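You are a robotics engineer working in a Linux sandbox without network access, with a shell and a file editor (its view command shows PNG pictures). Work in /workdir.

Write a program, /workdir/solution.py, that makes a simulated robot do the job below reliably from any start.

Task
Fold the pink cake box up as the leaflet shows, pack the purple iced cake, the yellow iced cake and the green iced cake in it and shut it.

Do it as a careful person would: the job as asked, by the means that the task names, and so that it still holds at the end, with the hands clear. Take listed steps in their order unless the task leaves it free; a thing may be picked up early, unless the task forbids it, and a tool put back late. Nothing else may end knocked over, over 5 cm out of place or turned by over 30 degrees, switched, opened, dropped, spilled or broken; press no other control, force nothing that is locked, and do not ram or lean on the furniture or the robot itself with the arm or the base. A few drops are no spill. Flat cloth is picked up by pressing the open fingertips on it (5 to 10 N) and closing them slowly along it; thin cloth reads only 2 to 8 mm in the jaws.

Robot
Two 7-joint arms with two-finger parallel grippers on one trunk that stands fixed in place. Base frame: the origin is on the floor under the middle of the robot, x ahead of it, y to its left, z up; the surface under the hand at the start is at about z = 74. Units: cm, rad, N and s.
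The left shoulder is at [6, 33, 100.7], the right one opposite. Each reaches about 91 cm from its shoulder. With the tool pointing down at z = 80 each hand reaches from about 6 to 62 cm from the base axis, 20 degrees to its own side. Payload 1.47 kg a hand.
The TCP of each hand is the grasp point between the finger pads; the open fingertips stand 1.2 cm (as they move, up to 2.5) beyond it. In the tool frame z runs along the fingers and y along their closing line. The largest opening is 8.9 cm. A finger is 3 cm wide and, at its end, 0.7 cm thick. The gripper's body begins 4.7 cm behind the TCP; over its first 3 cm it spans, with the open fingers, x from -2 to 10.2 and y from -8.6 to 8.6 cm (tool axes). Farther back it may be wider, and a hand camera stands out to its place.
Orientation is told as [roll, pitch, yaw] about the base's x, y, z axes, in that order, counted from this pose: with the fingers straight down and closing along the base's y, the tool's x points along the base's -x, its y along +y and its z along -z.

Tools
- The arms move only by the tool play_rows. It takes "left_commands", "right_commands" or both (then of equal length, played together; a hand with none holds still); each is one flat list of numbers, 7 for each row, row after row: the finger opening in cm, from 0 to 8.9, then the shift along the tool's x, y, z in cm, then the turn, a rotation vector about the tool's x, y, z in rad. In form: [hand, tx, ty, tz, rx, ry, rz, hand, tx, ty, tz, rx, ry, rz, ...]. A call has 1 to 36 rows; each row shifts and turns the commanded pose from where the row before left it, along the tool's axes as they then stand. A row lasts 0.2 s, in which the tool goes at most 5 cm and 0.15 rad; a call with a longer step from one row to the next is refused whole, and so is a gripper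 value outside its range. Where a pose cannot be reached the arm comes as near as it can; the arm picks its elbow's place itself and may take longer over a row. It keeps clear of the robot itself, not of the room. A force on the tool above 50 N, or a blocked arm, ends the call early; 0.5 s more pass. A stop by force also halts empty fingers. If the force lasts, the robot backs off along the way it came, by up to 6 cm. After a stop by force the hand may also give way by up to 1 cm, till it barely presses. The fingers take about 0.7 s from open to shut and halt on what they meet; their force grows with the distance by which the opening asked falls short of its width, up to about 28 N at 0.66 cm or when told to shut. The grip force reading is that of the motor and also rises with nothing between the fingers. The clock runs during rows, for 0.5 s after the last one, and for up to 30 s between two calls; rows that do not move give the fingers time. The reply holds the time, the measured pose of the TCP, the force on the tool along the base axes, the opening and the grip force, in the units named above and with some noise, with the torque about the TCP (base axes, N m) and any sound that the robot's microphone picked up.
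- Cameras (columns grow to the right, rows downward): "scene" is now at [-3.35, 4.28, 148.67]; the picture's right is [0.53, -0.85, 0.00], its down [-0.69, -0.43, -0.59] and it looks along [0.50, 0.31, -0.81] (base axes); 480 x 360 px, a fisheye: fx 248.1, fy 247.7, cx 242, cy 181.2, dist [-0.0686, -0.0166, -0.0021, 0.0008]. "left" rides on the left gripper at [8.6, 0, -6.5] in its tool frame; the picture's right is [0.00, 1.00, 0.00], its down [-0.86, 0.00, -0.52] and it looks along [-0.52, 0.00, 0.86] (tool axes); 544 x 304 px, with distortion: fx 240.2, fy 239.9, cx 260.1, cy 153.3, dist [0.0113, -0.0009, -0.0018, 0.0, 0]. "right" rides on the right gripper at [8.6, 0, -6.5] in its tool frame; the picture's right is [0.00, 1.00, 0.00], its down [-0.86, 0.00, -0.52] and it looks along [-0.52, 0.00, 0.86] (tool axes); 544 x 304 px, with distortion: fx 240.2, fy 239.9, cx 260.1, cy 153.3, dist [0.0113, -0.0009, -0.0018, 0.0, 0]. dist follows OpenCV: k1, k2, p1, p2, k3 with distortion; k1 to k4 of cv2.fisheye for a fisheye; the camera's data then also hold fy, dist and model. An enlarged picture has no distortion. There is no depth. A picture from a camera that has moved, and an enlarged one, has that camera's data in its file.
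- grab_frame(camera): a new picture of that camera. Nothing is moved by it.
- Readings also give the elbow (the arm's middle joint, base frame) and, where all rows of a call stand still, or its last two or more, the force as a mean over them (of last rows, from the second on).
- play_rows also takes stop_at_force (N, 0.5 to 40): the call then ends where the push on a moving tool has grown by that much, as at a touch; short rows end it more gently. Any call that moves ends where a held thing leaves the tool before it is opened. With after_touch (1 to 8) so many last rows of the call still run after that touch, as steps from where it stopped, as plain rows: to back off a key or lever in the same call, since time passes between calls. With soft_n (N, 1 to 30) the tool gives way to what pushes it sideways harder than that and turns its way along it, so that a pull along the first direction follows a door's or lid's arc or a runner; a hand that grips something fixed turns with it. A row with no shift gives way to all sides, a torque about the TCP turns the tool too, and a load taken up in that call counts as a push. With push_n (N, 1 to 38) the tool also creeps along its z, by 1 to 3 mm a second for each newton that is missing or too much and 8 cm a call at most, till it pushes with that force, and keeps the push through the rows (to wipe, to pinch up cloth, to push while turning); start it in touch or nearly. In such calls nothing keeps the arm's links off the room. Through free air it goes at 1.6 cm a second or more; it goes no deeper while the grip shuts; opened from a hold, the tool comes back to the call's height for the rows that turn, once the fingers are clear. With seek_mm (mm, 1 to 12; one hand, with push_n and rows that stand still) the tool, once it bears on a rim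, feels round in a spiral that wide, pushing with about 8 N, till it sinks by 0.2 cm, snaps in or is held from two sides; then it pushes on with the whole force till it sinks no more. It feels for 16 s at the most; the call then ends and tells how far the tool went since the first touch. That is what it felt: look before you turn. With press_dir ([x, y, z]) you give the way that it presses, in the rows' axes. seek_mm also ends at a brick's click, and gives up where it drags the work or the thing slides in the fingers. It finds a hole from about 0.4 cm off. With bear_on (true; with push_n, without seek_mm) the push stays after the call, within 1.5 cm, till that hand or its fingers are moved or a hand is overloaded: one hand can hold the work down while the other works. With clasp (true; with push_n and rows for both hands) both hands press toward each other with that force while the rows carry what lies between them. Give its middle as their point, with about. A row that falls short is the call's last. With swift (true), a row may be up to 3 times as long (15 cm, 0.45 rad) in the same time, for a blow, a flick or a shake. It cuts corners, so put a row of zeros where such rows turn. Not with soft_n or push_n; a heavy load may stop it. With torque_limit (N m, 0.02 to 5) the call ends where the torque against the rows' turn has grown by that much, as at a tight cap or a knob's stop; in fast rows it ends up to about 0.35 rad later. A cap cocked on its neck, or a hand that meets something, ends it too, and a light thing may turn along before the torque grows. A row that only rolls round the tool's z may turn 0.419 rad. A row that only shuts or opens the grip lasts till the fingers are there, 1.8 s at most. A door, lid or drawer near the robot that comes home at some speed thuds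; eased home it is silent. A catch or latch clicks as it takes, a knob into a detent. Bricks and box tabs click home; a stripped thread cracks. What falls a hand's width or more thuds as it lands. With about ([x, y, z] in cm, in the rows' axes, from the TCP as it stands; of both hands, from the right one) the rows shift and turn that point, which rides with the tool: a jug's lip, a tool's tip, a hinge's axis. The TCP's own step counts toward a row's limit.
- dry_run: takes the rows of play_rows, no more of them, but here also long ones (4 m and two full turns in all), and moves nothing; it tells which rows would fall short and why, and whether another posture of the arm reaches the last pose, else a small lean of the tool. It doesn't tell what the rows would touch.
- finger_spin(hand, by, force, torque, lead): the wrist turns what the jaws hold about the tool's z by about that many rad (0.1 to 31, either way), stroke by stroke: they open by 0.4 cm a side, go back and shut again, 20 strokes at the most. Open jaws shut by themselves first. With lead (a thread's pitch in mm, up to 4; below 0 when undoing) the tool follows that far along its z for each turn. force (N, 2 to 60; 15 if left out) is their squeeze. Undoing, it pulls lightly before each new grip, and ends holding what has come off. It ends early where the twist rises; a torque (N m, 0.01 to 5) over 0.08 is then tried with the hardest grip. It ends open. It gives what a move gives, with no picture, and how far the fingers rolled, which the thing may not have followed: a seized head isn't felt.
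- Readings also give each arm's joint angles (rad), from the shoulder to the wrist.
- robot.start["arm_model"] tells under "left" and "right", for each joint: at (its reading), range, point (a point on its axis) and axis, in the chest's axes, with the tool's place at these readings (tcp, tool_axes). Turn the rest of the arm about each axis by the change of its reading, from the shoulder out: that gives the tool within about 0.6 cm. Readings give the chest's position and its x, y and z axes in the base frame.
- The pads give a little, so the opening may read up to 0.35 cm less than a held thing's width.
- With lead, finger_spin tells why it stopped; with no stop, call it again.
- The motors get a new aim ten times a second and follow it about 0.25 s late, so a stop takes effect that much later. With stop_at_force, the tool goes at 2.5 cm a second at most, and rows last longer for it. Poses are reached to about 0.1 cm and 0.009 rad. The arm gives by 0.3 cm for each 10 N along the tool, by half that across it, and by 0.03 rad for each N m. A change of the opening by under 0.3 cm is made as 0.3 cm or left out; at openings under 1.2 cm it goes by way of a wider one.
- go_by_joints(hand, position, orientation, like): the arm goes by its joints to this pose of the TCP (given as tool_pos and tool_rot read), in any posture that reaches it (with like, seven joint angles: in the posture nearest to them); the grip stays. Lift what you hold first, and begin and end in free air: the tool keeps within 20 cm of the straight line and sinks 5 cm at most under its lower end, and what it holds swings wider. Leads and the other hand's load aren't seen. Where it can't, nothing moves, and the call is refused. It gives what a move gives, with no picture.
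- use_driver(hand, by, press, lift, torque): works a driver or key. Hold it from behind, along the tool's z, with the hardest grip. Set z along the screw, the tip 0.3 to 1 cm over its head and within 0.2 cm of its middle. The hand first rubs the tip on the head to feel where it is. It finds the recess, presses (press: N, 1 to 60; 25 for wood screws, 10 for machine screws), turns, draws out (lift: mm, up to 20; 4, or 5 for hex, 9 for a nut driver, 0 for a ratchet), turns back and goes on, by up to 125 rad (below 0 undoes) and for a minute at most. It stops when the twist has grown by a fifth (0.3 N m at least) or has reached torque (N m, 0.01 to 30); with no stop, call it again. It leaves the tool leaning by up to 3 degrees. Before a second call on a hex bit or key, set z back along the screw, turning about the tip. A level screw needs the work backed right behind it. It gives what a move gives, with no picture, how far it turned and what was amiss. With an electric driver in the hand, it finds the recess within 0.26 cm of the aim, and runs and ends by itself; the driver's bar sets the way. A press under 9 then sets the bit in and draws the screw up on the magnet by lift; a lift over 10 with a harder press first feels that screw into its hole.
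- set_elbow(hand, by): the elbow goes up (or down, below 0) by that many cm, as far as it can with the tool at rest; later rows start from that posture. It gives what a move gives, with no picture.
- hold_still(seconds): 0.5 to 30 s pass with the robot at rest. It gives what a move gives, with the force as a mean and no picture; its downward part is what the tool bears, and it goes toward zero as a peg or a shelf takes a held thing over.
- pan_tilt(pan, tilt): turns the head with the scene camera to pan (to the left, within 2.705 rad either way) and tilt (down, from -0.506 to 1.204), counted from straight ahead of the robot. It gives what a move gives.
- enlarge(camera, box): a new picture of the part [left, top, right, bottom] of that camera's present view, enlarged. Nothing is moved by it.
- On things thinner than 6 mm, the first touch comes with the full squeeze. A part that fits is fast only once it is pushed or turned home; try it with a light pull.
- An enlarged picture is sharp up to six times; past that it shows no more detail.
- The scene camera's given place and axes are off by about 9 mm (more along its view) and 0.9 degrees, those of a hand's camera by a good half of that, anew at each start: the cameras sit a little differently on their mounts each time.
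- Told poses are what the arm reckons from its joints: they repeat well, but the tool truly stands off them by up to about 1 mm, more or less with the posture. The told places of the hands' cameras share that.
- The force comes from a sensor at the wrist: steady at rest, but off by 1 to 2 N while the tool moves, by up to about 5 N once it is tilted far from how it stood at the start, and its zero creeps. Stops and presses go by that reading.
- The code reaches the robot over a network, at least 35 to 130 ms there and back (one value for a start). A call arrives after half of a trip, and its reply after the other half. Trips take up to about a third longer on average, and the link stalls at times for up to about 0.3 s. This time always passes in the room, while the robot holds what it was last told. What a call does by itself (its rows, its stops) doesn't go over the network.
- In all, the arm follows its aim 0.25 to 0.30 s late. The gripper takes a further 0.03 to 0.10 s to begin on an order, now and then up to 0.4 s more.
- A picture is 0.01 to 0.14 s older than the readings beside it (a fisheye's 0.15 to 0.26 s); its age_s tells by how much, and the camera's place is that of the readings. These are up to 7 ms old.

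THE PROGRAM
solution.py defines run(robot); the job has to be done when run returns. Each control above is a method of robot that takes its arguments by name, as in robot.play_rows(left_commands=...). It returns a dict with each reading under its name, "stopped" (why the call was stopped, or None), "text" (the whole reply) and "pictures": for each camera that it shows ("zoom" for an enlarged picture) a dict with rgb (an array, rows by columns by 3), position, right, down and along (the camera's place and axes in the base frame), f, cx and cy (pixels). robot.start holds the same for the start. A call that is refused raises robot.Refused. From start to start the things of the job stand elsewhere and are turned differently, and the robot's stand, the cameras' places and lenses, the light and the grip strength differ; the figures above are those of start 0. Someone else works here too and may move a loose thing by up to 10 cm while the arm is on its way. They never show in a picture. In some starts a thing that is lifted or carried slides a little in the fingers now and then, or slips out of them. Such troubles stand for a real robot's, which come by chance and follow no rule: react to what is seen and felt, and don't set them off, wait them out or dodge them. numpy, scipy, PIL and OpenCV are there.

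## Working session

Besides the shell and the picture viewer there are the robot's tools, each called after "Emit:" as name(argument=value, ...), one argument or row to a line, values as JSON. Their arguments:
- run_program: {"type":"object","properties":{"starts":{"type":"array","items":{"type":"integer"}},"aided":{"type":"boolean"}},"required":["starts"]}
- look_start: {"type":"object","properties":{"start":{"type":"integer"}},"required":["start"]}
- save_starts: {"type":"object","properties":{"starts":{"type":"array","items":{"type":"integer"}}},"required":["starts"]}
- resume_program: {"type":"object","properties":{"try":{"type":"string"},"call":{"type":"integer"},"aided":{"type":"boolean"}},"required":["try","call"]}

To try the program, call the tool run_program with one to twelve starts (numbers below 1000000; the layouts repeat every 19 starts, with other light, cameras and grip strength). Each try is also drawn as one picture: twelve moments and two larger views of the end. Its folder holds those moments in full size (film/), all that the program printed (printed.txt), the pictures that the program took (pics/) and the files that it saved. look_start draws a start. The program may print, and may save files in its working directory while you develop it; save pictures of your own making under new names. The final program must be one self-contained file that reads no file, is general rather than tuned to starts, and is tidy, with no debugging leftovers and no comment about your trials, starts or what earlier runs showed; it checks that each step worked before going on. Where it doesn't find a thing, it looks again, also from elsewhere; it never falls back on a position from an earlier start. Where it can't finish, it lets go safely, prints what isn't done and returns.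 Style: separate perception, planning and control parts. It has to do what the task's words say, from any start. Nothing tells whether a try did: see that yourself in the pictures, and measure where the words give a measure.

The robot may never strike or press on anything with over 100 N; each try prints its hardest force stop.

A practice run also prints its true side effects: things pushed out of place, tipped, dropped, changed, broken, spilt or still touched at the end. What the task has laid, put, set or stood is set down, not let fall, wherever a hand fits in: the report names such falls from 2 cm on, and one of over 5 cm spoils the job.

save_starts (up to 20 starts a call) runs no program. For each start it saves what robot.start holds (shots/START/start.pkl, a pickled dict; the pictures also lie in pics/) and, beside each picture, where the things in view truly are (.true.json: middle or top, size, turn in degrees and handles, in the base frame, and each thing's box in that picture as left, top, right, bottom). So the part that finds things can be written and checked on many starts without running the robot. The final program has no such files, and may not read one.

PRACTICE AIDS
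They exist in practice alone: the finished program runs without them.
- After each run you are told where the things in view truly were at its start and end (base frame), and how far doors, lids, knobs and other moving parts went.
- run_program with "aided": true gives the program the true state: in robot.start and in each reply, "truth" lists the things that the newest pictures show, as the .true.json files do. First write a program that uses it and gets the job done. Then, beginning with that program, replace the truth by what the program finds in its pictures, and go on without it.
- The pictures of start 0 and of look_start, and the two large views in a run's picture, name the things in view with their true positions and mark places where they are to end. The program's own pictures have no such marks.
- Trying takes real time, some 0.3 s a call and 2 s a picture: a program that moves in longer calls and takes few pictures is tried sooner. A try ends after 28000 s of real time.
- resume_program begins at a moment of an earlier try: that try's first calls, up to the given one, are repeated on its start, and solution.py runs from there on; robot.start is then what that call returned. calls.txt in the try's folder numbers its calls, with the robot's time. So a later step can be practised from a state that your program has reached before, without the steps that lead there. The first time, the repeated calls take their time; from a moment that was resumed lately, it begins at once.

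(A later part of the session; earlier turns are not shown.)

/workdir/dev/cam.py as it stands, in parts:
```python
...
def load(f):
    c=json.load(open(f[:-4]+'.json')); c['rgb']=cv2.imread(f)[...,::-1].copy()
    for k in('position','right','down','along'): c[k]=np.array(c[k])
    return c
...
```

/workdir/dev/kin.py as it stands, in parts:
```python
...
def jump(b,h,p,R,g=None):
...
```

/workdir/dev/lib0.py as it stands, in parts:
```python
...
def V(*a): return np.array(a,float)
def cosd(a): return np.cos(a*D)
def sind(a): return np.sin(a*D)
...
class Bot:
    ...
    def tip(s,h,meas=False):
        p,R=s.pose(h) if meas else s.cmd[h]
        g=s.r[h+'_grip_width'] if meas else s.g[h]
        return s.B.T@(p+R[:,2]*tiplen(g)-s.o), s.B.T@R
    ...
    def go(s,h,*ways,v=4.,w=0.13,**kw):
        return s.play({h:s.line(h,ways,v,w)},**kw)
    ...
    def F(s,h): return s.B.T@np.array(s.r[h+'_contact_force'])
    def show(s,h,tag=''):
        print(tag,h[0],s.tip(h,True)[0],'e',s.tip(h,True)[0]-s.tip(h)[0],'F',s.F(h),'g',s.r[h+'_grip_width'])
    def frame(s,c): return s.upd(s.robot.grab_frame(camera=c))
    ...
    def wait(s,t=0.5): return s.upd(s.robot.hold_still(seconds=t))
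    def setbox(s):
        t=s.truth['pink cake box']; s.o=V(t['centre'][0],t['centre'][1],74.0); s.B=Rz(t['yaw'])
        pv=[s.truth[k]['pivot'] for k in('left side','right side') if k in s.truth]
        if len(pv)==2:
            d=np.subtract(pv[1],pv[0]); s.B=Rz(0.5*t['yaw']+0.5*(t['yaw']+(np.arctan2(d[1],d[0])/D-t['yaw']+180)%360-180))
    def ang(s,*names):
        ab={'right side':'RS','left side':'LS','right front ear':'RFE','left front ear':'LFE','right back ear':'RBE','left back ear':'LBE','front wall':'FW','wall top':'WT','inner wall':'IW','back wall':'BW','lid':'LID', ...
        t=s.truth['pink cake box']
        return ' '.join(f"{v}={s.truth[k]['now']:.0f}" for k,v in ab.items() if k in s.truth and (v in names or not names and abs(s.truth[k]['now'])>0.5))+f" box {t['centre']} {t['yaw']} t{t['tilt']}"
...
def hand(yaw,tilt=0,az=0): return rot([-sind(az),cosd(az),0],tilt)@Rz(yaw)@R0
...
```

```bash
cd /workdir; cat dev/steps.py; cat dev/kin.py; cat dev/mk.sh; cat dev/e15.py dev/e16.py
```

```text
def near(a,lo): return (a-lo)%180+lo
def turn(b,h,p,y0,y1,g=None):
    n=int(abs(y1-y0)/60)+1; q=b.tip(h)[0]
    b.go(h,*[(q+(V(*p)-q)*i/n,hand(y0+(y1-y0)*i/n),b.g[h] if g is None else g) for i in range(1,n+1)])
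def cyaw(b,h):
    y=yawof(b.B@b.tip(h)[1]); return y-360 if y>20 else y
def move_cake(b,h,name,to):
    b.frame('scene'); t=b.truth[name]; c=V(*t['centre'][:2],0); y=near(t['yaw'],-280)
    jump(b,h,c+V(0,0,10),hand(y),7); b.frame(h); c=V(*b.truth[name]['centre'][:2],0)
    b.go(h,(c+V(0,0,4),),(c+V(0,0,0.5),),(None,None,3.7)); b.wait(0.6)
    b.go(h,(c+V(0,0,1.5),),(V(*to,1.5),),(V(*to,0.5),),(None,None,6),(V(*to,12),))
def hold(b,h,p,R,f=25):
    jump(b,h,(*p,9),R,0); b.go(h,(V(*p,1.6),R,0))
    b.go(h,(V(*p,0),),v=0.3,stop_at_force=3)
    b.play({h:[b.cmd[h]+(0,)]*5},push_n=f,bear_on=True,press_dir=list(b.cmd[h][1].T@V(0,0,-1)))
def drag(b,to,yaw):
    b.frame('scene'); t=b.truth['pink cake box']; c=V(*t['centre'][:2],0); a=t['yaw']
    pts={L:V(-10.9,8.7,0),Rr:V(10.9,-9,0)}; z={}; y=-180-(yaw-a)/2
    for h in (L,Rr):
        p=c+Rz(a)@pts[h]; jump(b,h,p+V(0,0,8),hand(y),0); b.go(h,(p+V(0,0,1),)); b.go(h,(p-V(0,0,0.5),),v=0.3,stop_at_force=3); z[h]=b.tip(h)[0][2]-0.3
    ways={h:[(c+(V(*to,0)-c)*k+Rz(a+(yaw-a)*k)@pts[h]+V(0,0,z[h]),hand(y+(yaw-a)*k)) for k in np.linspace(0,1,30)] for h in (L,Rr)}
    b.both(ways[L],ways[Rr]); b.show(L); b.show(Rr); print(z,b.r['left_joint angles'],b.r['right_joint angles'])
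    b.both(*[[(b.tip(h)[0]+V(0,0,12),)] for h in (L,Rr)]); b.frame('scene'); print(b.ang())
def flap(b,h,H,u,Lp,yaw,final,N=13,name=None,first=55):
    H=V(*H,0); u=V(*u,0); Z=V(0,0,1); az=np.arctan2(u[1],u[0])/D; g=3.5
    R=hand(yaw,4,az); ax=R[:,1]*np.sign(R[:,1]@u); o=-ax*g/2
    def at(r,z): return H+u*r+Z*z+o
    def where(): 
        p=b.tip(h,1)[0]-o-H; return V(p@u,p[2])
    jump(b,h,at(Lp+0.7,8),R,g); b.go(h,(at(Lp+0.7,0.8),R,g))
    b.go(h,(at(Lp+0.7,-0.6),),v=0.2,stop_at_force=2); z0=where()[1]
    b.go(h,(at(Lp+0.7,z0-0.1),),(at(Lp-0.7,z0-0.1),),v=0.4); e=where()[0]
    ways=[(at(e-N/9,z0-0.1),)]
    for a in [np.arcsin(z/Lp)/D for z in (0.02,0.12,0.25,0.45,0.7,1.0)]+list(np.linspace(np.arcsin(1.4/Lp)/D,first,7)):
        T=min(a*0.35,4.5)
        ways.append((at(e+Lp*(cosd(a)-1)+(-N*cosd(a)-T*sind(a))/9,z0+Lp*sind(a)+(-N*sind(a)+T*cosd(a))/20),))
    b.go(h,*ways); b.snap(); print('lift',where(),b.F(h),b.ang(name))
    b.go(h,(at(Lp*cosd(first)+0.5,Lp*sind(first)),),(at(Lp+0.6,Lp*0.5),),(at(Lp+0.6,0.5),),v=1); b.snap(); print('rel',b.ang(name))
    ways=[]; r=Lp-1
    for a in list(range(20,final,10))+[final]:
        ways.append((at(Lp*cosd(a),Lp*sind(a)-1) if a<=90 else at(r*cosd(a)+0.1*sind(a),r*sind(a)+0.1-0.1*cosd(a)),))
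    b.go(h,*ways,v=0.8); b.snap(); w=where(); print('over',w,np.arctan2(w[1]-0.1,w[0])/D,b.F(h),b.ang(name))
    b.go(h,*ways[::-1][1:7],(at(2,Lp),),(at(2,8),),v=1); b.snap(); print('rest',b.ang())
Z=V(0,0,1)
def clear(b,h):
    d=getattr(b,'shift',{}).pop(h,V(0,0,0)); p,R=b.tip(h)
    b.upd(b.robot.play_rows(**{h+'_commands':b.rows(h,b.line(h,[(p-d+Z*1.4,),(p-d+Z*4,)],v=0.7))})); b.cmd[h]=b.pose(h)
    b.go(h,(b.tip(h)[0]-R[:,2]*5+Z*5,))
def away(b,h):
    s=1 if h==L else -1
    if b.tip(h)[0][2]<12: clear(b,h)
    jump(b,h,(-3,s*22+2,18),hand(-180))
def hold(b,h,p,R,f=30,pre=(0,0)):
    jump(b,h,(*p,12),R,0); b.go(h,(V(*p,1.4),R,0),(None,),(None,)); F0=b.F(h)
    b.go(h,(V(*p,0),),v=0.2,stop_at_force=3)
    kw=dict(bear_on=True,press_dir=list(b.cmd[h][1].T@V(0,0,-1))); d=V(0,0,0); b.shift={h:d}
    for k,n in enumerate((12,f,f,f)):
        b.play({h:b.line(h,[(b.tip(h)[0]+d,)]+[(None,)]*3,v=0.3)},push_n=n,**kw)
        F=b.F(h)-F0; e=F[:2]*(f/max(F[2],8) if k==0 else 1)-pre
        if k and np.linalg.norm(e)<2: print('hold',F); break
        d=V(*e/16,0)
        if k<3: b.shift[h]=b.shift[h]+d
class Flap:
    def __init__(s,b,h,H,u,Lp,yaw,name,lean=10):
        s.b,s.h,s.Lp,s.name=b,h,Lp,name; s.H=V(*H,0); s.u=V(*u,0); s.g=3.
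        s.R=hand(yaw,lean,np.arctan2(u[1],u[0])/D); s.o=-s.R[:,1]*np.sign(s.R[:,1]@s.u)*s.g/2
    def at(s,r,z): return (s.H+s.u*r+Z*z+s.o,s.R,s.g)
    def where(s,meas=1):
        p=s.b.tip(s.h,meas)[0]-s.o-s.H; return V(p@s.u,p[2])
    def prise(s,N,stages,back):
        b,h,Lp,at,u=s.b,s.h,s.Lp,s.at,s.u
        jump(b,h,*at(Lp+0.7,10)); b.go(h,at(Lp+0.7,0.7),(None,)); F0=s.F0=b.F(h)
        b.go(h,at(Lp+0.7,-0.6),v=0.2,stop_at_force=2); z0=s.z0=s.where()[1]
        b.go(h,at(Lp+0.7,z0-0.05),at(Lp-0.6,z0-0.05),v=0.4); e=s.where()[0]
        s.H=s.H+u*(e+0.15-Lp); r=s.where(0)[0]; a0=0
        arc=lambda r,a: at(r*cosd(a),z0-0.05+r*sind(a)+min(a,12)*0.02)
        for a1 in stages:
            f=(b.F(h)-F0)@(u*cosd(a0)+Z*sind(a0))
            if f<2: print('SLIP'); return False
            r-=np.clip((N-f)/16,-0.4,0.4)
            b.go(h,*[arc(r,a) for a in np.linspace(a0,a1,4)]); a0=a1
        b.go(h,*[arc(r+(Lp-0.1-r)*t**3,a0+(back-a0)*t) for t in np.linspace(0.1,1,10)],at(Lp+0.7,Lp*sind(back)),at(Lp+0.7,z0+0.1),v=0.6)
        return True
    def over(s,a0,final,depth=1,pre=0,dwell=8):
        b,h,Lp,at=s.b,s.h,s.Lp,s.at; ways=[]; r=Lp-1
        for a in list(range(a0,final,6 if Lp>5 else 10))+[final]:
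            q=Lp-pre*np.clip((50-a)/20,0,1); d=min(1,depth+max(0,a-40)/30)
            ways.append(at(q*cosd(a)+0.18*d,max(q*sind(a)-d,s.z0+0.1)) if a<=80 else at(r*cosd(a)+0.15*sind(a),r*sind(a)+0.14-0.15*cosd(a)))
        b.go(h,*ways,v=0.8); b.wait(dwell); b.snap(); print('over',s.where(),b.F(h),b.ang(*s.name))
        b.go(h,*[w for w in ways[::-1][1:] if (w[0]-s.H-s.o)@s.u<Lp*0.7],at(Lp*0.75,r*0.8),at(Lp*0.75,max(10,Lp+3)),v=1); b.snap(); print('rest',b.ang())
def ear(b,h,sx,sy,yaw,final=150,r=3.4,z=0.5):
    R=hand(yaw); H=V(sx*8.65,sy*6.4,z); nm=('R' if sx>0 else 'L'); nm=(nm+'S',nm+('BE' if sy>0 else 'FE'))
    def at(be,gap=0,up=0):
        d=V(-sx*sind(be),sy*cosd(be),0); m=V(sx*cosd(be),sy*sind(be),0); lean=np.interp(be,(45,90),(8,0))
        return (H+d*r+m*(0.14+gap+1.5*abs(m@R[:,0])+(1.15+0.016*lean)*abs(m@R[:,1]))+Z*(up+0.02*lean),hand(yaw,lean,90-90*sx),0)
    jump(b,h,*at(-30,0.6,8)); b.go(h,at(-30,0.6))
    ways=[at(a) for a in list(range(-30,final,15))+[final]]
    b.go(h,*ways,v=1.2); b.wait(8); b.snap(); print('ear',b.F(h),b.ang(*nm)[:-28],end=' ')
    b.go(h,*ways[::-1][1:-8],at(80),at(80,0,8),v=1.5); b.snap(); print('rest',b.ang()[:-28])
def dirv(a): return V(-cosd(a),sind(a))
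def nrm(a): return V(-sind(a),-cosd(a))
def roofpt(th,psi,s,w=None,off=0.135):
    w=psi/2 if w is None else w
    return V(0,0.135)+4.3*dirv(th)+0.65*dirv(th+w)+s*dirv(th+psi)+off*nrm(th+psi)
def jaws(O,I,yaw=-180):
    d=I-O; m=(O+I)/2
    return (V(0,m[0]-6.65,m[1]),hand(yaw,np.arctan2(d[1],d[0])/D,-90),float(np.linalg.norm(d)))
def outer(O,lam,g): return jaws(V(*O),V(*O)+g*V(cosd(lam),sind(lam)))

def side(b,h,sx,yaw): return fold(b,h,(sx*8.65,0),(sx,0),4.3,yaw,144,11,'RS' if sx>0 else 'LS')
def fold(b,h,H,u,Lp,yaw,goal,N,name):
    f=Flap(b,h,H,u,Lp,yaw,(name,))
    if not f.prise(N,(6,16,30,45,60),30): return False
    at=f.at; r=Lp-0.9; P=lambda a: at(r*cosd(a)+0.15*sind(a),r*sind(a)+0.14-0.15*cosd(a)); a=goal+4
    b.go(h,*[at(Lp*cosd(a)+0.18,max(Lp*sind(a)-0.9,0.2)) for a in range(20,81,10)],*[P(x) for x in np.linspace(90,a,8)],v=0.8)
    for k in range(5):
        w=f.where(); got=np.arctan2(w[1]-0.135,w[0])/D%360+0.5
        if got>goal-1.5 or np.linalg.norm(b.F(h))>25: break
        a+=min(8,1.3*(goal-got)); b.go(h,P(a),v=0.3)
    b.wait(8); b.snap(); print('over',a,got,b.F(h),b.ang(*f.name))
    e=goal*0.6; b.go(h,*[P(x) for x in np.linspace(a,e,7)],at(Lp*cosd(e)+0.4,Lp+0.3),at(Lp*cosd(e)+0.4,10),v=0.8); b.snap(); print('rest',b.ang()); return True
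def roll(b,h):
    N=('RS','RFE','FW','WT','IW')
    def rep(tag): b.snap(); print(tag,b.F(h),b.tip(h,1)[0]-b.tip(h)[0],b.r['right_grip_width'],b.ang(*N)[:-28])
    f=Flap(b,h,(0,-11.3),(0,-1),4.5,-180,N)
    if not f.prise(9,(6,16,30,45,62),28): return
    f.over(25,130)
    wedge(b,h)
def wedge(b,h):
    N=('RS','RFE','FW','WT','IW')
    def rep(tag): b.snap(); print(tag,b.F(h),b.tip(h,1)[0]-b.tip(h)[0],b.r['right_grip_width'],b.ang(*N)[:-28])
    C=V(0,0.135); G=7.5; b.snap(); b.setbox()
    jump(b,h,*outer((-10,8),40,G))
    b.go(h,outer((-9,0.6),40,G),outer((-5.6,0.6),40,G),(None,),v=1); F0=b.F(h); r=4.6
    for k in range(4):
        b.go(h,outer((-r,0.6),40,G),v=0.3); f=F0[1]-b.F(h)[1]; print(r,f)
        if f>5: break
        r-=min(0.25,(6.5-f)/22)
    b.go(h,*[outer(C+r*dirv(a),40-a/4,G) for a in (10,20,30,40,50,60,70,78)],v=0.5); rep('lift')
    b.go(h,*[outer(C+r*dirv(a),40-a/4,G) for a,r in ((65,r),(50,4.7),(35,5.3),(25,6.5))],v=0.8); rep('rest')
    shut(b,h)
def inner(I,lam,g): return jaws(I-g*V(cosd(lam),sind(lam)),I)
def shut(b,h):
    N=('RS','RFE','LFE','FW','WT','IW'); C=V(0,0.135)
    def rep(tag): b.snap(); print(tag,b.F(h),(b.tip(h,1)[0]-b.tip(h)[0])[1:],b.r['right_grip_width'],b.ang(*N)[:-28])
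    P=lambda th,psi,s=2.9,lam=0: roofpt(th,psi,s,w=min(psi*0.8,88),off=0.135+0.65*max(0,sind(th+psi+lam)))
    jump(b,h,*inner(V(-11,12),55,4.4)); b.go(h,inner(V(-11,5.2),58,4.4))
    b.go(h,*[inner(P(th,th/8,2.9,58),58,4.4) for th in (45,60,75,90)],v=0.6); rep('up')
    for th,psi,lam in ((91,35,58),(91,60,52),(91,85,40),(90,110,25)):
        b.go(h,inner(P(th,psi,2.9,lam),lam,4.4),v=0.4,w=0.06); rep((th,psi))
        if np.linalg.norm(b.F(h))>20: return
    for psi,s in ((130,2.9),(145,2.8),(160,2.6),(178,2.4)):
        th=89; O=C+np.interp(psi,(120,175),(2.6,2.3))*dirv(th)+0.135*nrm(th)
        b.go(h,jaws(O,P(th,psi,s)),(None,),(None,),v=0.5,w=0.06); rep(psi)
        if np.linalg.norm(b.F(h))>20: break
class Kin:
    def __init__(s,start,h):
        m=start['arm_model'][h]; C=np.array(start['chest axes']).T; c=np.array(start['chest position'])
        s.q0=np.array(m['at']); s.lo,s.hi=np.array(m['range']).T
        s.P=np.array(m['point'])@C.T+c; A=np.array(m['axis'])@C.T; s.A=A/np.linalg.norm(A,axis=1)[:,None]
        s.tcp=C@np.array(m['tcp'])+c; s.R=Rot.from_matrix(C@np.array(m['tool_axes']).T).as_matrix()
        s.K=np.array([[[0,-a[2],a[1]],[a[2],0,-a[0]],[-a[1],a[0],0]] for a in s.A]); s.K2=s.K@s.K
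    def fk(s,q):
        d=np.asarray(q)-s.q0; E=np.eye(3)+np.sin(d)[:,None,None]*s.K+(1-np.cos(d))[:,None,None]*s.K2
        R=np.eye(3); t=np.zeros(3); P=np.zeros((7,3)); A=np.zeros((7,3))
        for i in range(7):
            P[i]=R@s.P[i]+t; A[i]=R@s.A[i]; R=R@E[i]; t=P[i]-R@s.P[i]
        return R@s.tcp+t,R@s.R,P,A
    def swivel(s,P):
        n=P[4]-P[0]; n/=np.linalg.norm(n); up=V(0,0,1)-n*n[2]; up/=np.linalg.norm(up); e=P[3]-P[0]
        return np.arctan2(e@np.cross(up,n),e@up)
    def ik(s,p,R,q,swivel=None,it=60):
        q=np.array(q,float)
        for _ in range(it):
            t,S,P,A=s.fk(q)
            e=np.r_[(p-t)/30,Rot.from_matrix(R@S.T).as_rotvec()]
            J=np.vstack([np.cross(A,t-P).T/30,A.T])
            if swivel is not None:
                w=s.swivel(P); row=[(s.swivel(s.fk(q+1e-4*np.eye(7)[i])[2])-w)/1e-4 if i<4 else 0 for i in range(7)]
                e=np.r_[e,swivel-w]; J=np.vstack([J,row])
            if np.abs(e).max()<1e-3: return q
            dq=J.T@np.linalg.solve(J@J.T+1e-4*np.eye(len(e)),e); q+=dq*min(1,0.5/np.abs(dq).max())
        return None
    def posture(s,p,R,now,wall=99,sw=(0,-20,20,-40)):
        best=(1e9,None); w=p-R[:,2]*24-s.P[0]; az=np.arctan2(w[1],w[0])
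        for a in sw:
            for j5,j6 in ((0,0.9),(0,-0.7),(1.4,0.7),(-1.4,0.7)):
                q=s.ik(p,R,[az*s.A[0,2],0.4,0,1.9,j5,j6,0],a*D,30)
                if q is None: continue
                q=(q+np.pi)%(2*np.pi)-np.pi; m=min((q-s.lo).min(),(s.hi-q).min()); P=s.fk(q)[2]
                if m<0.05: continue
                c=abs(a)/40+6*max(0,0.5-m)+0.3*abs(q[4])+0.1*np.abs(q-now).sum()+3*max(0,0.4-abs(q[5]))+max(0,P[2:,1].max()+12-wall)
                if c<best[0]: best=(c,q)
        return best[1]
def jump(b,h,p,R,g=None):
    if not hasattr(b,'K'): b.K={k:Kin(ARM,k) for k in(L,Rr)}
    if g is not None and abs(g-b.g[h])>0.2: b.play({h:[b.cmd[h]+(g,)]})
    R=b.B@R; P=b.o+b.B@V(*p)-R[:,2]*tiplen(b.g[h]); now=np.array(b.r[h+'_joint angles']); K=b.K[h]
    q=K.posture(P,R,now,50)
    if q is None: print('NO POSTURE',h,P); return
    lows=np.array([K.fk(now+(q-now)*t)[0] for t in np.linspace(0,1,15)])
    r=b.upd(b.robot.go_by_joints(hand=h,position=list(P),orientation=list(Rot.from_matrix(R@R0.T).as_euler('xyz')),like=list(q)))
    b.cmd[h]=(P,R); e=np.abs(np.array(r[h+'_joint angles'])-q).max()
    if e>0.1 or r['stopped'] or lows[:,2].min()<min(lows[0,2],lows[-1,2])-1: print('jump',h,q,r[h+'_joint angles'],r['stopped'],'low',lows[:,2].min(),lows[0,2],lows[-1,2])
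    if r['stopped']: b.cmd[h]=b.pose(h)
cd /workdir/dev; cat lib0.py arm.py kin.py steps.py $1 > ../solution.py
def run(robot):
    b=Bot(robot); b.o=V(0,0,74)
    b.sc=b.frame('scene')['pictures']['scene']
    b.setbox(); b.snap(tag='start')
    away(b,Rr)
    hold(b,L,(2,0),hand(-180,45,60),pre=(5,0))
    if not side(b,Rr,-1,-270): return
    away(b,Rr); away(b,L); b.snap(); b.setbox()
    hold(b,Rr,(-1,0),hand(-30,45,-120),pre=(-5,0)); b.snap(); b.setbox()
    if not side(b,L,1,-90): return
    ear(b,L,1,1,-90)
    ear(b,L,-1,1,-90)
    away(b,L); away(b,Rr); b.snap(); b.setbox()
    hold(b,L,(0,2.5),hand(-180,38,90)); b.snap(); b.setbox()
    ear(b,Rr,1,-1,-270,145)
    ear(b,Rr,-1,-1,-270,145)
    f=Flap(b,Rr,(0,-6.65),(0,-1),9.15,-180,('RS','RFE','FW','WT','IW'))
    if not f.prise(8.5,(4,12,22),2): return
    f.over(2,92,depth=0.3,pre=0.55,dwell=0.5)
def run(robot):
    b=Bot(robot); b.o=V(0,0,74)
    b.sc=b.frame('scene')['pictures']['scene']
    b.setbox()
    def snap(span=60,c=(0,12,2),tag=None,f=b.snap): f(span,c,tag)
    b.snap=snap
    def look(): b.snap(); b.setbox()
    hold(b,Rr,(2,17.5),hand(-180,45,-80),pre=(5,0)); look()
    if not fold(b,L,(-8.25,19),(-1,0),3.5,-90,150,11,'LW'): return
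    jump(b,L,(-3,30,16),hand(-90)); clear(b,Rr); look()
    hold(b,Rr,(-2,17.5),hand(-180,45,-100),pre=(-5,0)); look()
    if not fold(b,L,(8.25,19),(1,0),3.5,-90,150,11,'RW'): return
    jump(b,L,(0,30,16),hand(-180)); clear(b,Rr); look()
    hold(b,Rr,(0,12.5),hand(-180,42,-90),pre=(0,-4)); look()
    if not fold(b,L,(0,23.25),(0,1),3.55,-180,174,9,'FL'): return
    jump(b,L,(0,30,16),hand(-180)); clear(b,Rr); away(b,Rr); look()
```

```bash
cd /workdir; tail -5 runs/043_start18/calls.txt; ls runs/043_start18/pics | tail -5; cat dev/cam.py dev/mont.py dev/crop.py; ls start0/pics; cat shots/18/pics/000_scene.true.json | head -c 5000
```

```text
291 517.4 s play_rows
292 519.3 s play_rows
293 520.6 s play_rows
294 522.5 s go_by_joints
295 522.5 s enlarge
336_zoom.png
339_zoom.json
339_zoom.png
346_zoom.json
346_zoom.png
import numpy as np, json, cv2
def load(f):
    c=json.load(open(f[:-4]+'.json')); c['rgb']=cv2.imread(f)[...,::-1].copy()
    for k in('position','right','down','along'): c[k]=np.array(c[k])
    return c
def project(c,P):
    d=np.asarray(P,float)-c['position']; x,y,z=d@c['right'],d@c['down'],d@c['along']
    z=np.maximum(z,1e-6); a,b=x/z,y/z; r2=a*a+b*b
    if c.get('model')=='fisheye':
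        r=np.sqrt(r2)+1e-12;t=np.arctan(r);k=c['dist'];s=t*(1+k[0]*t**2+k[1]*t**4+k[2]*t**6+k[3]*t**8)/r;a,b=a*s,b*s
    elif c.get('dist') is not None:
        k1,k2,p1,p2,k3=c['dist'];s=1+k1*r2+k2*r2**2+k3*r2**3
        a,b=a*s+2*p1*a*b+p2*(r2+2*a*a),b*s+p1*(r2+2*b*b)+2*p2*a*b
    return np.stack([c['f']*a+c['cx'],c.get('fy',c['f'])*b+c['cy']],-1)
def ortho(c,o,yaw,xr,yr,z,s):
    X,Y=np.meshgrid(np.arange(xr[0],xr[1],1/s),np.arange(yr[1],yr[0],-1/s))
    ca,sa=np.cos(yaw),np.sin(yaw)
    P=np.stack([o[0]+ca*X-sa*Y,o[1]+sa*X+ca*Y,0*X+z],-1)
    uv=project(c,P).astype(np.float32)
    return cv2.remap(c['rgb'],uv[...,0],uv[...,1],cv2.INTER_CUBIC)
import sys
from PIL import Image, ImageDraw
def mont(files,cols,w=None,out='/tmp/a.png',rot=0):
    ims=[Image.open(f).convert('RGB') for f in files]
    if rot: ims=[i.rotate(rot,expand=True) for i in ims]
    if w: ims=[i.resize((w,int(w*i.size[1]/i.size[0])),Image.LANCZOS) for i in ims]
    cw=max(i.size[0] for i in ims); rows=[ims[k:k+cols] for k in range(0,len(ims),cols)]
    hs=[max(i.size[1] for i in r) for r in rows]
    W=Image.new('RGB',(cw*cols,sum(hs))); d=ImageDraw.Draw(W); y=0;k=0
    for r,h in zip(rows,hs):
        for j,i in enumerate(r):
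            W.paste(i,(j*cw,y)); f=files[k].split('/'); d.text((j*cw+3,y+3),(f[-3][-12:]+' ' if len(f)>2 else '')+f[-1],fill=(255,255,0)); k+=1
        y+=h
    W.save(out)
if __name__=='__main__':
    mont(sys.argv[3:],int(sys.argv[1]),int(sys.argv[2]) or None)
import sys,cv2,numpy as np
cols=int(sys.argv[1]); l,t,r,b=map(int,sys.argv[2].split(',')); k=float(sys.argv[3]); ims=[]
for f in sys.argv[4:]:
    im=cv2.imread(f)[t:b,l:r]; im=(255*(im/255.)**0.7).astype('uint8'); im=cv2.resize(im,None,fx=k,fy=k,interpolation=cv2.INTER_CUBIC); cv2.putText(im,f.split('/')[-1][:3],(2,12),0,0.4,(0,255,255)); ims.append(im)
while len(ims)%cols: ims.append(ims[0]*0)
cv2.imwrite('/tmp/a.png',np.vstack([np.hstack(ims[i:i+cols]) for i in range(0,len(ims),cols)]))
000_left.json
000_left.png
000_right.json
000_right.png
000_scene.json
000_scene.png
{"time_s": 0.0, "things": [{"name": "pink cake box", "centre": [47.5, 12.4, 74.1], "size": [17.3, 13.3, 0.3], "yaw": -70.0, "tilt": 0, "foot_top_z": [74.0, 74.3], "box": [191, 215, 246, 256]}, {"name": "purple iced cake", "centre": [45.3, 31.1, 75.2], "size": [5.9, 4.3, 2.5], "yaw": -51.0, "tilt": 0, "foot_top_z": [74.0, 76.5], "box": [158, 227, 175, 243]}, {"name": "pink cake box inside", "top": [47.7, 12.4, 74.3], "size": [14.6, 9.6], "yaw": -70.0}, {"name": "yellow iced cake", "centre": [38.7, 41.2, 75.2], "size": [5.9, 4.3, 2.5], "yaw": -82.0, "tilt": 0, "foot_top_z": [74.0, 76.5], "box": [130, 240, 147, 255]}, {"name": "green iced cake", "centre": [50.7, -7.1, 75.2], "size": [5.9, 4.3, 2.5], "yaw": -174.0, "tilt": 0, "foot_top_z": [74.0, 76.5], "box": [265, 219, 277, 235]}, {"name": "pink cake box left back ear", "centre": [52.0, 25.5, 74.1], "handles": [[54.0, 25.3, 74.1]], "moves": "turns", "axis": [0.34, -0.94, 0.0], "pivot": [49.7, 24.8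, 74.1], "now": 0.0, "shut_open": [90.0, 0.0], "box": [179, 216, 190, 229]}, {"name": "pink cake box left side", "centre": [43.8, 22.5, 74.1], "moves": "turns", "axis": [0.94, 0.34, 0.0], "pivot": [44.6, 20.5, 74.1], "now": 0.0, "shut_open": [90.0, 0.0], "box": [179, 226, 198, 259]}, {"name": "pink cake box left lid wing", "centre": [60.5, 27.6, 74.1], "handles": [[61.0, 28.9, 74.1]], "moves": "turns", "axis": [0.94, 0.34, 0.0], "pivot": [60.8, 26.0, 74.1], "now": 0.0, "shut_open": [90.0, 0.0], "box": [177, 195, 190, 216]}, {"name": "pink cake box right front ear", "centre": [42.8, -0.9, 74.1], "handles": [[40.7, -1.2, 74.1]], "moves": "turns", "axis": [-0.34, 0.94, 0.0], "pivot": [45.3, 0.0, 74.1], "now": -0.0, "shut_open": [90.0, 0.0], "box": [246, 239, 260, 255]}, {"name": "pink cake box left front ear", "centre": [35.3, 19.4, 74.1], "handles": [[33.7, 17.9, 74.1]], "moves": "turns", "axis": [-0.34, 0.94, 0.0], "pivot": [37.9, 20.4, 74.1], "now": -0.0, "shut_open": [90.0, 0.0], "box": [187, 255, 201, 272]}, {"name": "pink cake box right side", "centre": [51.3, 2.2, 74.1], "moves": "turns", "axis": [-0.94, -0.34, 0.0], "pivot": [50.5, 4.3, 74.1], "now": 0.0, "shut_open": [90.0, 0.0], "box": [235, 213, 258, 242]}, {"name": "pink cake box front wall", "centre": [39.2, 9.3, 74.1], "moves": "turns", "axis": [-0.34, 0.94, 0.0], "pivot": [41.3, 10.1, 74.1], "now": -0.0, "shut_open": [90.0, 0.0], "box": [197, 242, 250, 268]}, {"name": "pink cake box wall top", "centre": [36.9, 8.5, 74.1], "moves": "turns", "axis": [-0.34, 0.94, 0.0], "pivot": [37.2, 8.6, 74.1], "now": -0.0, "shut_open": [90.0, 0.0], "box": [202, 253, 250, 269]}, {"name": "pink cake box inner wall", "centre": [34.6, 7.6, 74.1], "handles": [[33.4, 7.2, 74.1]], "moves": "turns", "axis": [-0.34, 0.94, 0.0], "pivot":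 [36.6, 8.4, 74.1], "now": 0.0, "shut_open": [90.0, 0.0], "box": [202, 254, 253, 278]}, {"name": "pink cake box right back ear", "centre": [59.5, 5.3, 74.1], "handles": [[61.0, 6.3, 74.1]], "moves": "turns", "axis": [0.34, -0.94, 0.0], "pivot": [57.2, 4.3, 74.1], "now": 0.0, "shut_open": [90.0, 0.0], "box": [232, 204, 245, 216]}, {"name": "pink cake box back wall", "centre": [55.8, 15.4, 74.1], "moves": "turns", "axis": [0.34, -0.94, 0.0], "pivot": [53.8, 14.7, 74.1], "now": -0.0, "shut_open": [90.0, 0.0], "box": [188, 207, 235, 227]}]}
```

View /workdir/runs/043_start18/film.png

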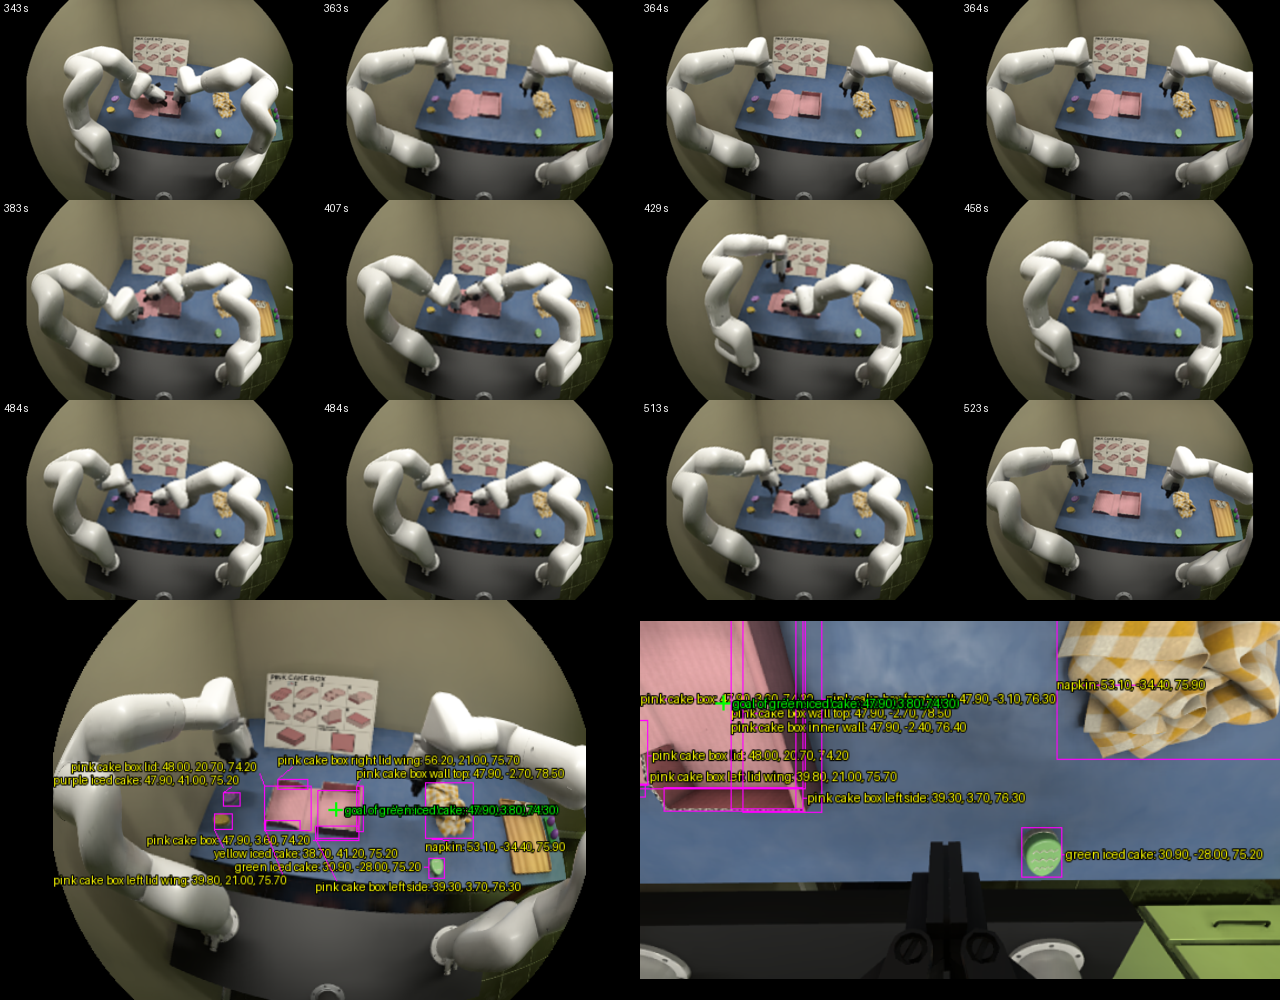

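```bash
cd /workdir; ls runs/002_start0/pics runs/003_start0/pics | head -40; python3 - <<'E'
import json
t=json.load(open('shots/18/pics/000_scene.true.json'))
for x in t['things']: print({k:v for k,v in x.items() if k in('name','shut_open','now','handles','moves')})
E
```

```text
runs/002_start0/pics:
000_left.json
000_left.png
000_right.json
000_right.png
000_scene.json
000_scene.png
002_zoom.json
002_zoom.png
003_zoom.json
003_zoom.png
005_left.json
005_left.png
006_zoom.json
006_zoom.png
007_zoom.json
007_zoom.png

runs/003_start0/pics:
000_left.json
000_left.png
000_right.json
000_right.png
000_scene.json
000_scene.png
003_left.json
003_left.png
004_zoom.json
004_zoom.png
006_zoom.json
006_zoom.png
008_left.json
008_left.png
009_zoom.json
009_zoom.png
010_zoom.json
010_zoom.png
012_left.json
012_left.png
013_zoom.json
{'name': 'pink cake box'}
{'name': 'purple iced cake'}
{'name': 'pink cake box inside'}
{'name': 'yellow iced cake'}
{'name': 'green iced cake'}
{'name': 'pink cake box left back ear', 'handles': [[54.0, 25.3, 74.1]], 'moves': 'turns', 'now': 0.0, 'shut_open': [90.0, 0.0]}
{'name': 'pink cake box left side', 'moves': 'turns', 'now': 0.0, 'shut_open': [90.0, 0.0]}
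{'name': 'pink cake box left lid wing', 'handles': [[61.0, 28.9, 74.1]], 'moves': 'turns', 'now': 0.0, 'shut_open': [90.0, 0.0]}
{'name': 'pink cake box right front ear', 'handles': [[40.7, -1.2, 74.1]], 'moves': 'turns', 'now': -0.0, 'shut_open': [90.0, 0.0]}
{'name': 'pink cake box left front ear', 'handles': [[33.7, 17.9, 74.1]], 'moves': 'turns', 'now': -0.0, 'shut_open': [90.0, 0.0]}
{'name': 'pink cake box right side', 'moves': 'turns', 'now': 0.0, 'shut_open': [90.0, 0.0]}
{'name': 'pink cake box front wall', 'moves': 'turns', 'now': -0.0, 'shut_open': [90.0, 0.0]}
{'name': 'pink cake box wall top', 'moves': 'turns', 'now': -0.0, 'shut_open': [90.0, 0.0]}
{'name': 'pink cake box inner wall', 'handles': [[33.4, 7.2, 74.1]], 'moves': 'turns', 'now': 0.0, 'shut_open': [90.0, 0.0]}
{'name': 'pink cake box right back ear', 'handles': [[61.0, 6.3, 74.1]], 'moves': 'turns', 'now': 0.0, 'shut_open': [90.0, 0.0]}
{'name': 'pink cake box back wall', 'moves': 'turns', 'now': -0.0, 'shut_open': [90.0, 0.0]}
```

```bash
cd /workdir; python3 dev/mont.py 2 640 runs/002_start0/pics/002_zoom.png runs/002_start0/pics/003_zoom.png runs/043_start18/pics/346_zoom.png runs/002_start0/pics/007_zoom.png
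```

```text
(no output)
```

View /tmp/a.png

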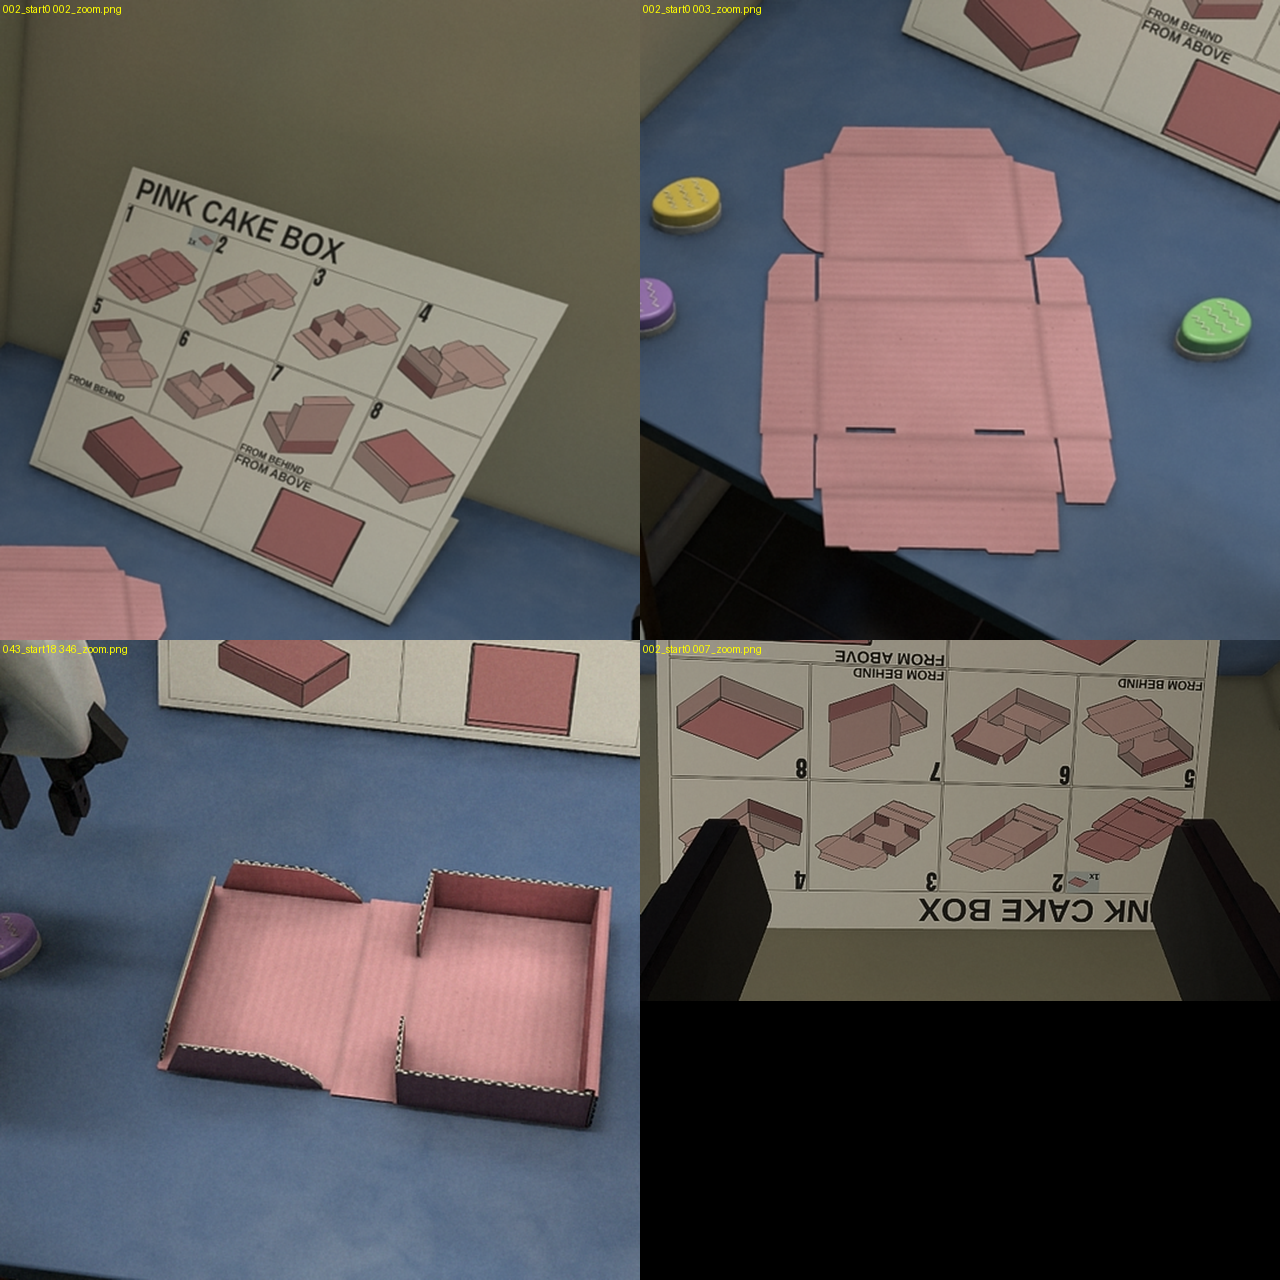

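```bash
cd /workdir; cat > dev/e17.py <<'E'
def lidpt(bw,lid,d,off=0.135):
    u=lambda a:V(cosd(a),sind(a)); a=bw+lid
    return V(6.65,0.135)+4.3*u(bw)+d*u(a)+off*V(sind(a),-cosd(a))
def pusher(bw,lid,d,lean=47):
    a=bw+lid; n=V(sind(a),-cosd(a)); ax=V(sind(lean),cosd(lean)); t=V(-cosd(lean),sind(lean))
    if n@ax>=0: p=lidpt(bw,lid,d)+n*0.65*abs(n@t)
    else: p=lidpt(bw,lid,12.435)-t*0.75-ax*(12.435-d)
    return (V(0,*p),hand(-180,lean,90),0)
def run(robot):
    b=Bot(robot); b.o=V(0,0,74)
    b.sc=b.frame('scene')['pictures']['scene']
    b.setbox()
    def snap(span=60,c=(0,8,4),tag=None,f=b.snap): f(span,c,tag)
    b.snap=snap
    def rep(t): b.snap(); print(t,b.F(L),b.F(Rr),b.ang('BW','LID','FL','LW','RW','RBE','LBE','RS'))
    b.snap(); b.setbox(); rep('start')
    jump(b,Rr,(0,-6.33,12),hand(-180),3); b.go(Rr,(V(0,-6.33,2),)); b.go(Rr,(None,None,0.9),(None,None,0),(None,),(None,)); b.show(Rr)
    jump(b,L,(0,22.7,10),hand(-180),3); b.go(L,(V(0,22.7,1.6),)); b.go(L,(V(0,23.0,1.6),None,0),(None,),(None,),(None,)); b.show(L); rep('pinched')
    ways=[]
    for a in range(0,36,5):
        p=lidpt(a,0,12.3,0); ln=a*0.3
        ways.append((V(0,p[0]-1.47*sind(ln)-0.1,p[1]+1.47*cosd(ln)),hand(-180,ln,-90)))
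    b.go(L,*ways,v=1); rep('lifted')
    b.go(L,*ways[::-1][:4],v=1); b.go(L,(None,None,3),(None,),(b.tip(L)[0]+V(0,0,5),)); rep('rest')
    b.go(L,(V(0,27,14),hand(-180,47,90),0),(V(0,25,3),))
    b.go(L,*[pusher(a,0,10.8) for a in range(15,61,5)],v=1.2); rep(60)
    b.go(L,*[pusher(a,0,10.8) for a in range(60,91,5)],v=1.2); rep(90)
    b.go(L,*[pusher(90,a,10.8) for a in (5,10)],v=1.2); rep(100)
    b.wait(8)
    b.go(L,*[pusher(a,0,10.8) for a in range(90,44,-5)],(V(0,24,12),),v=1.2); rep('rest')
E
sh dev/mk.sh e17.py
```

```text
(no output)
```

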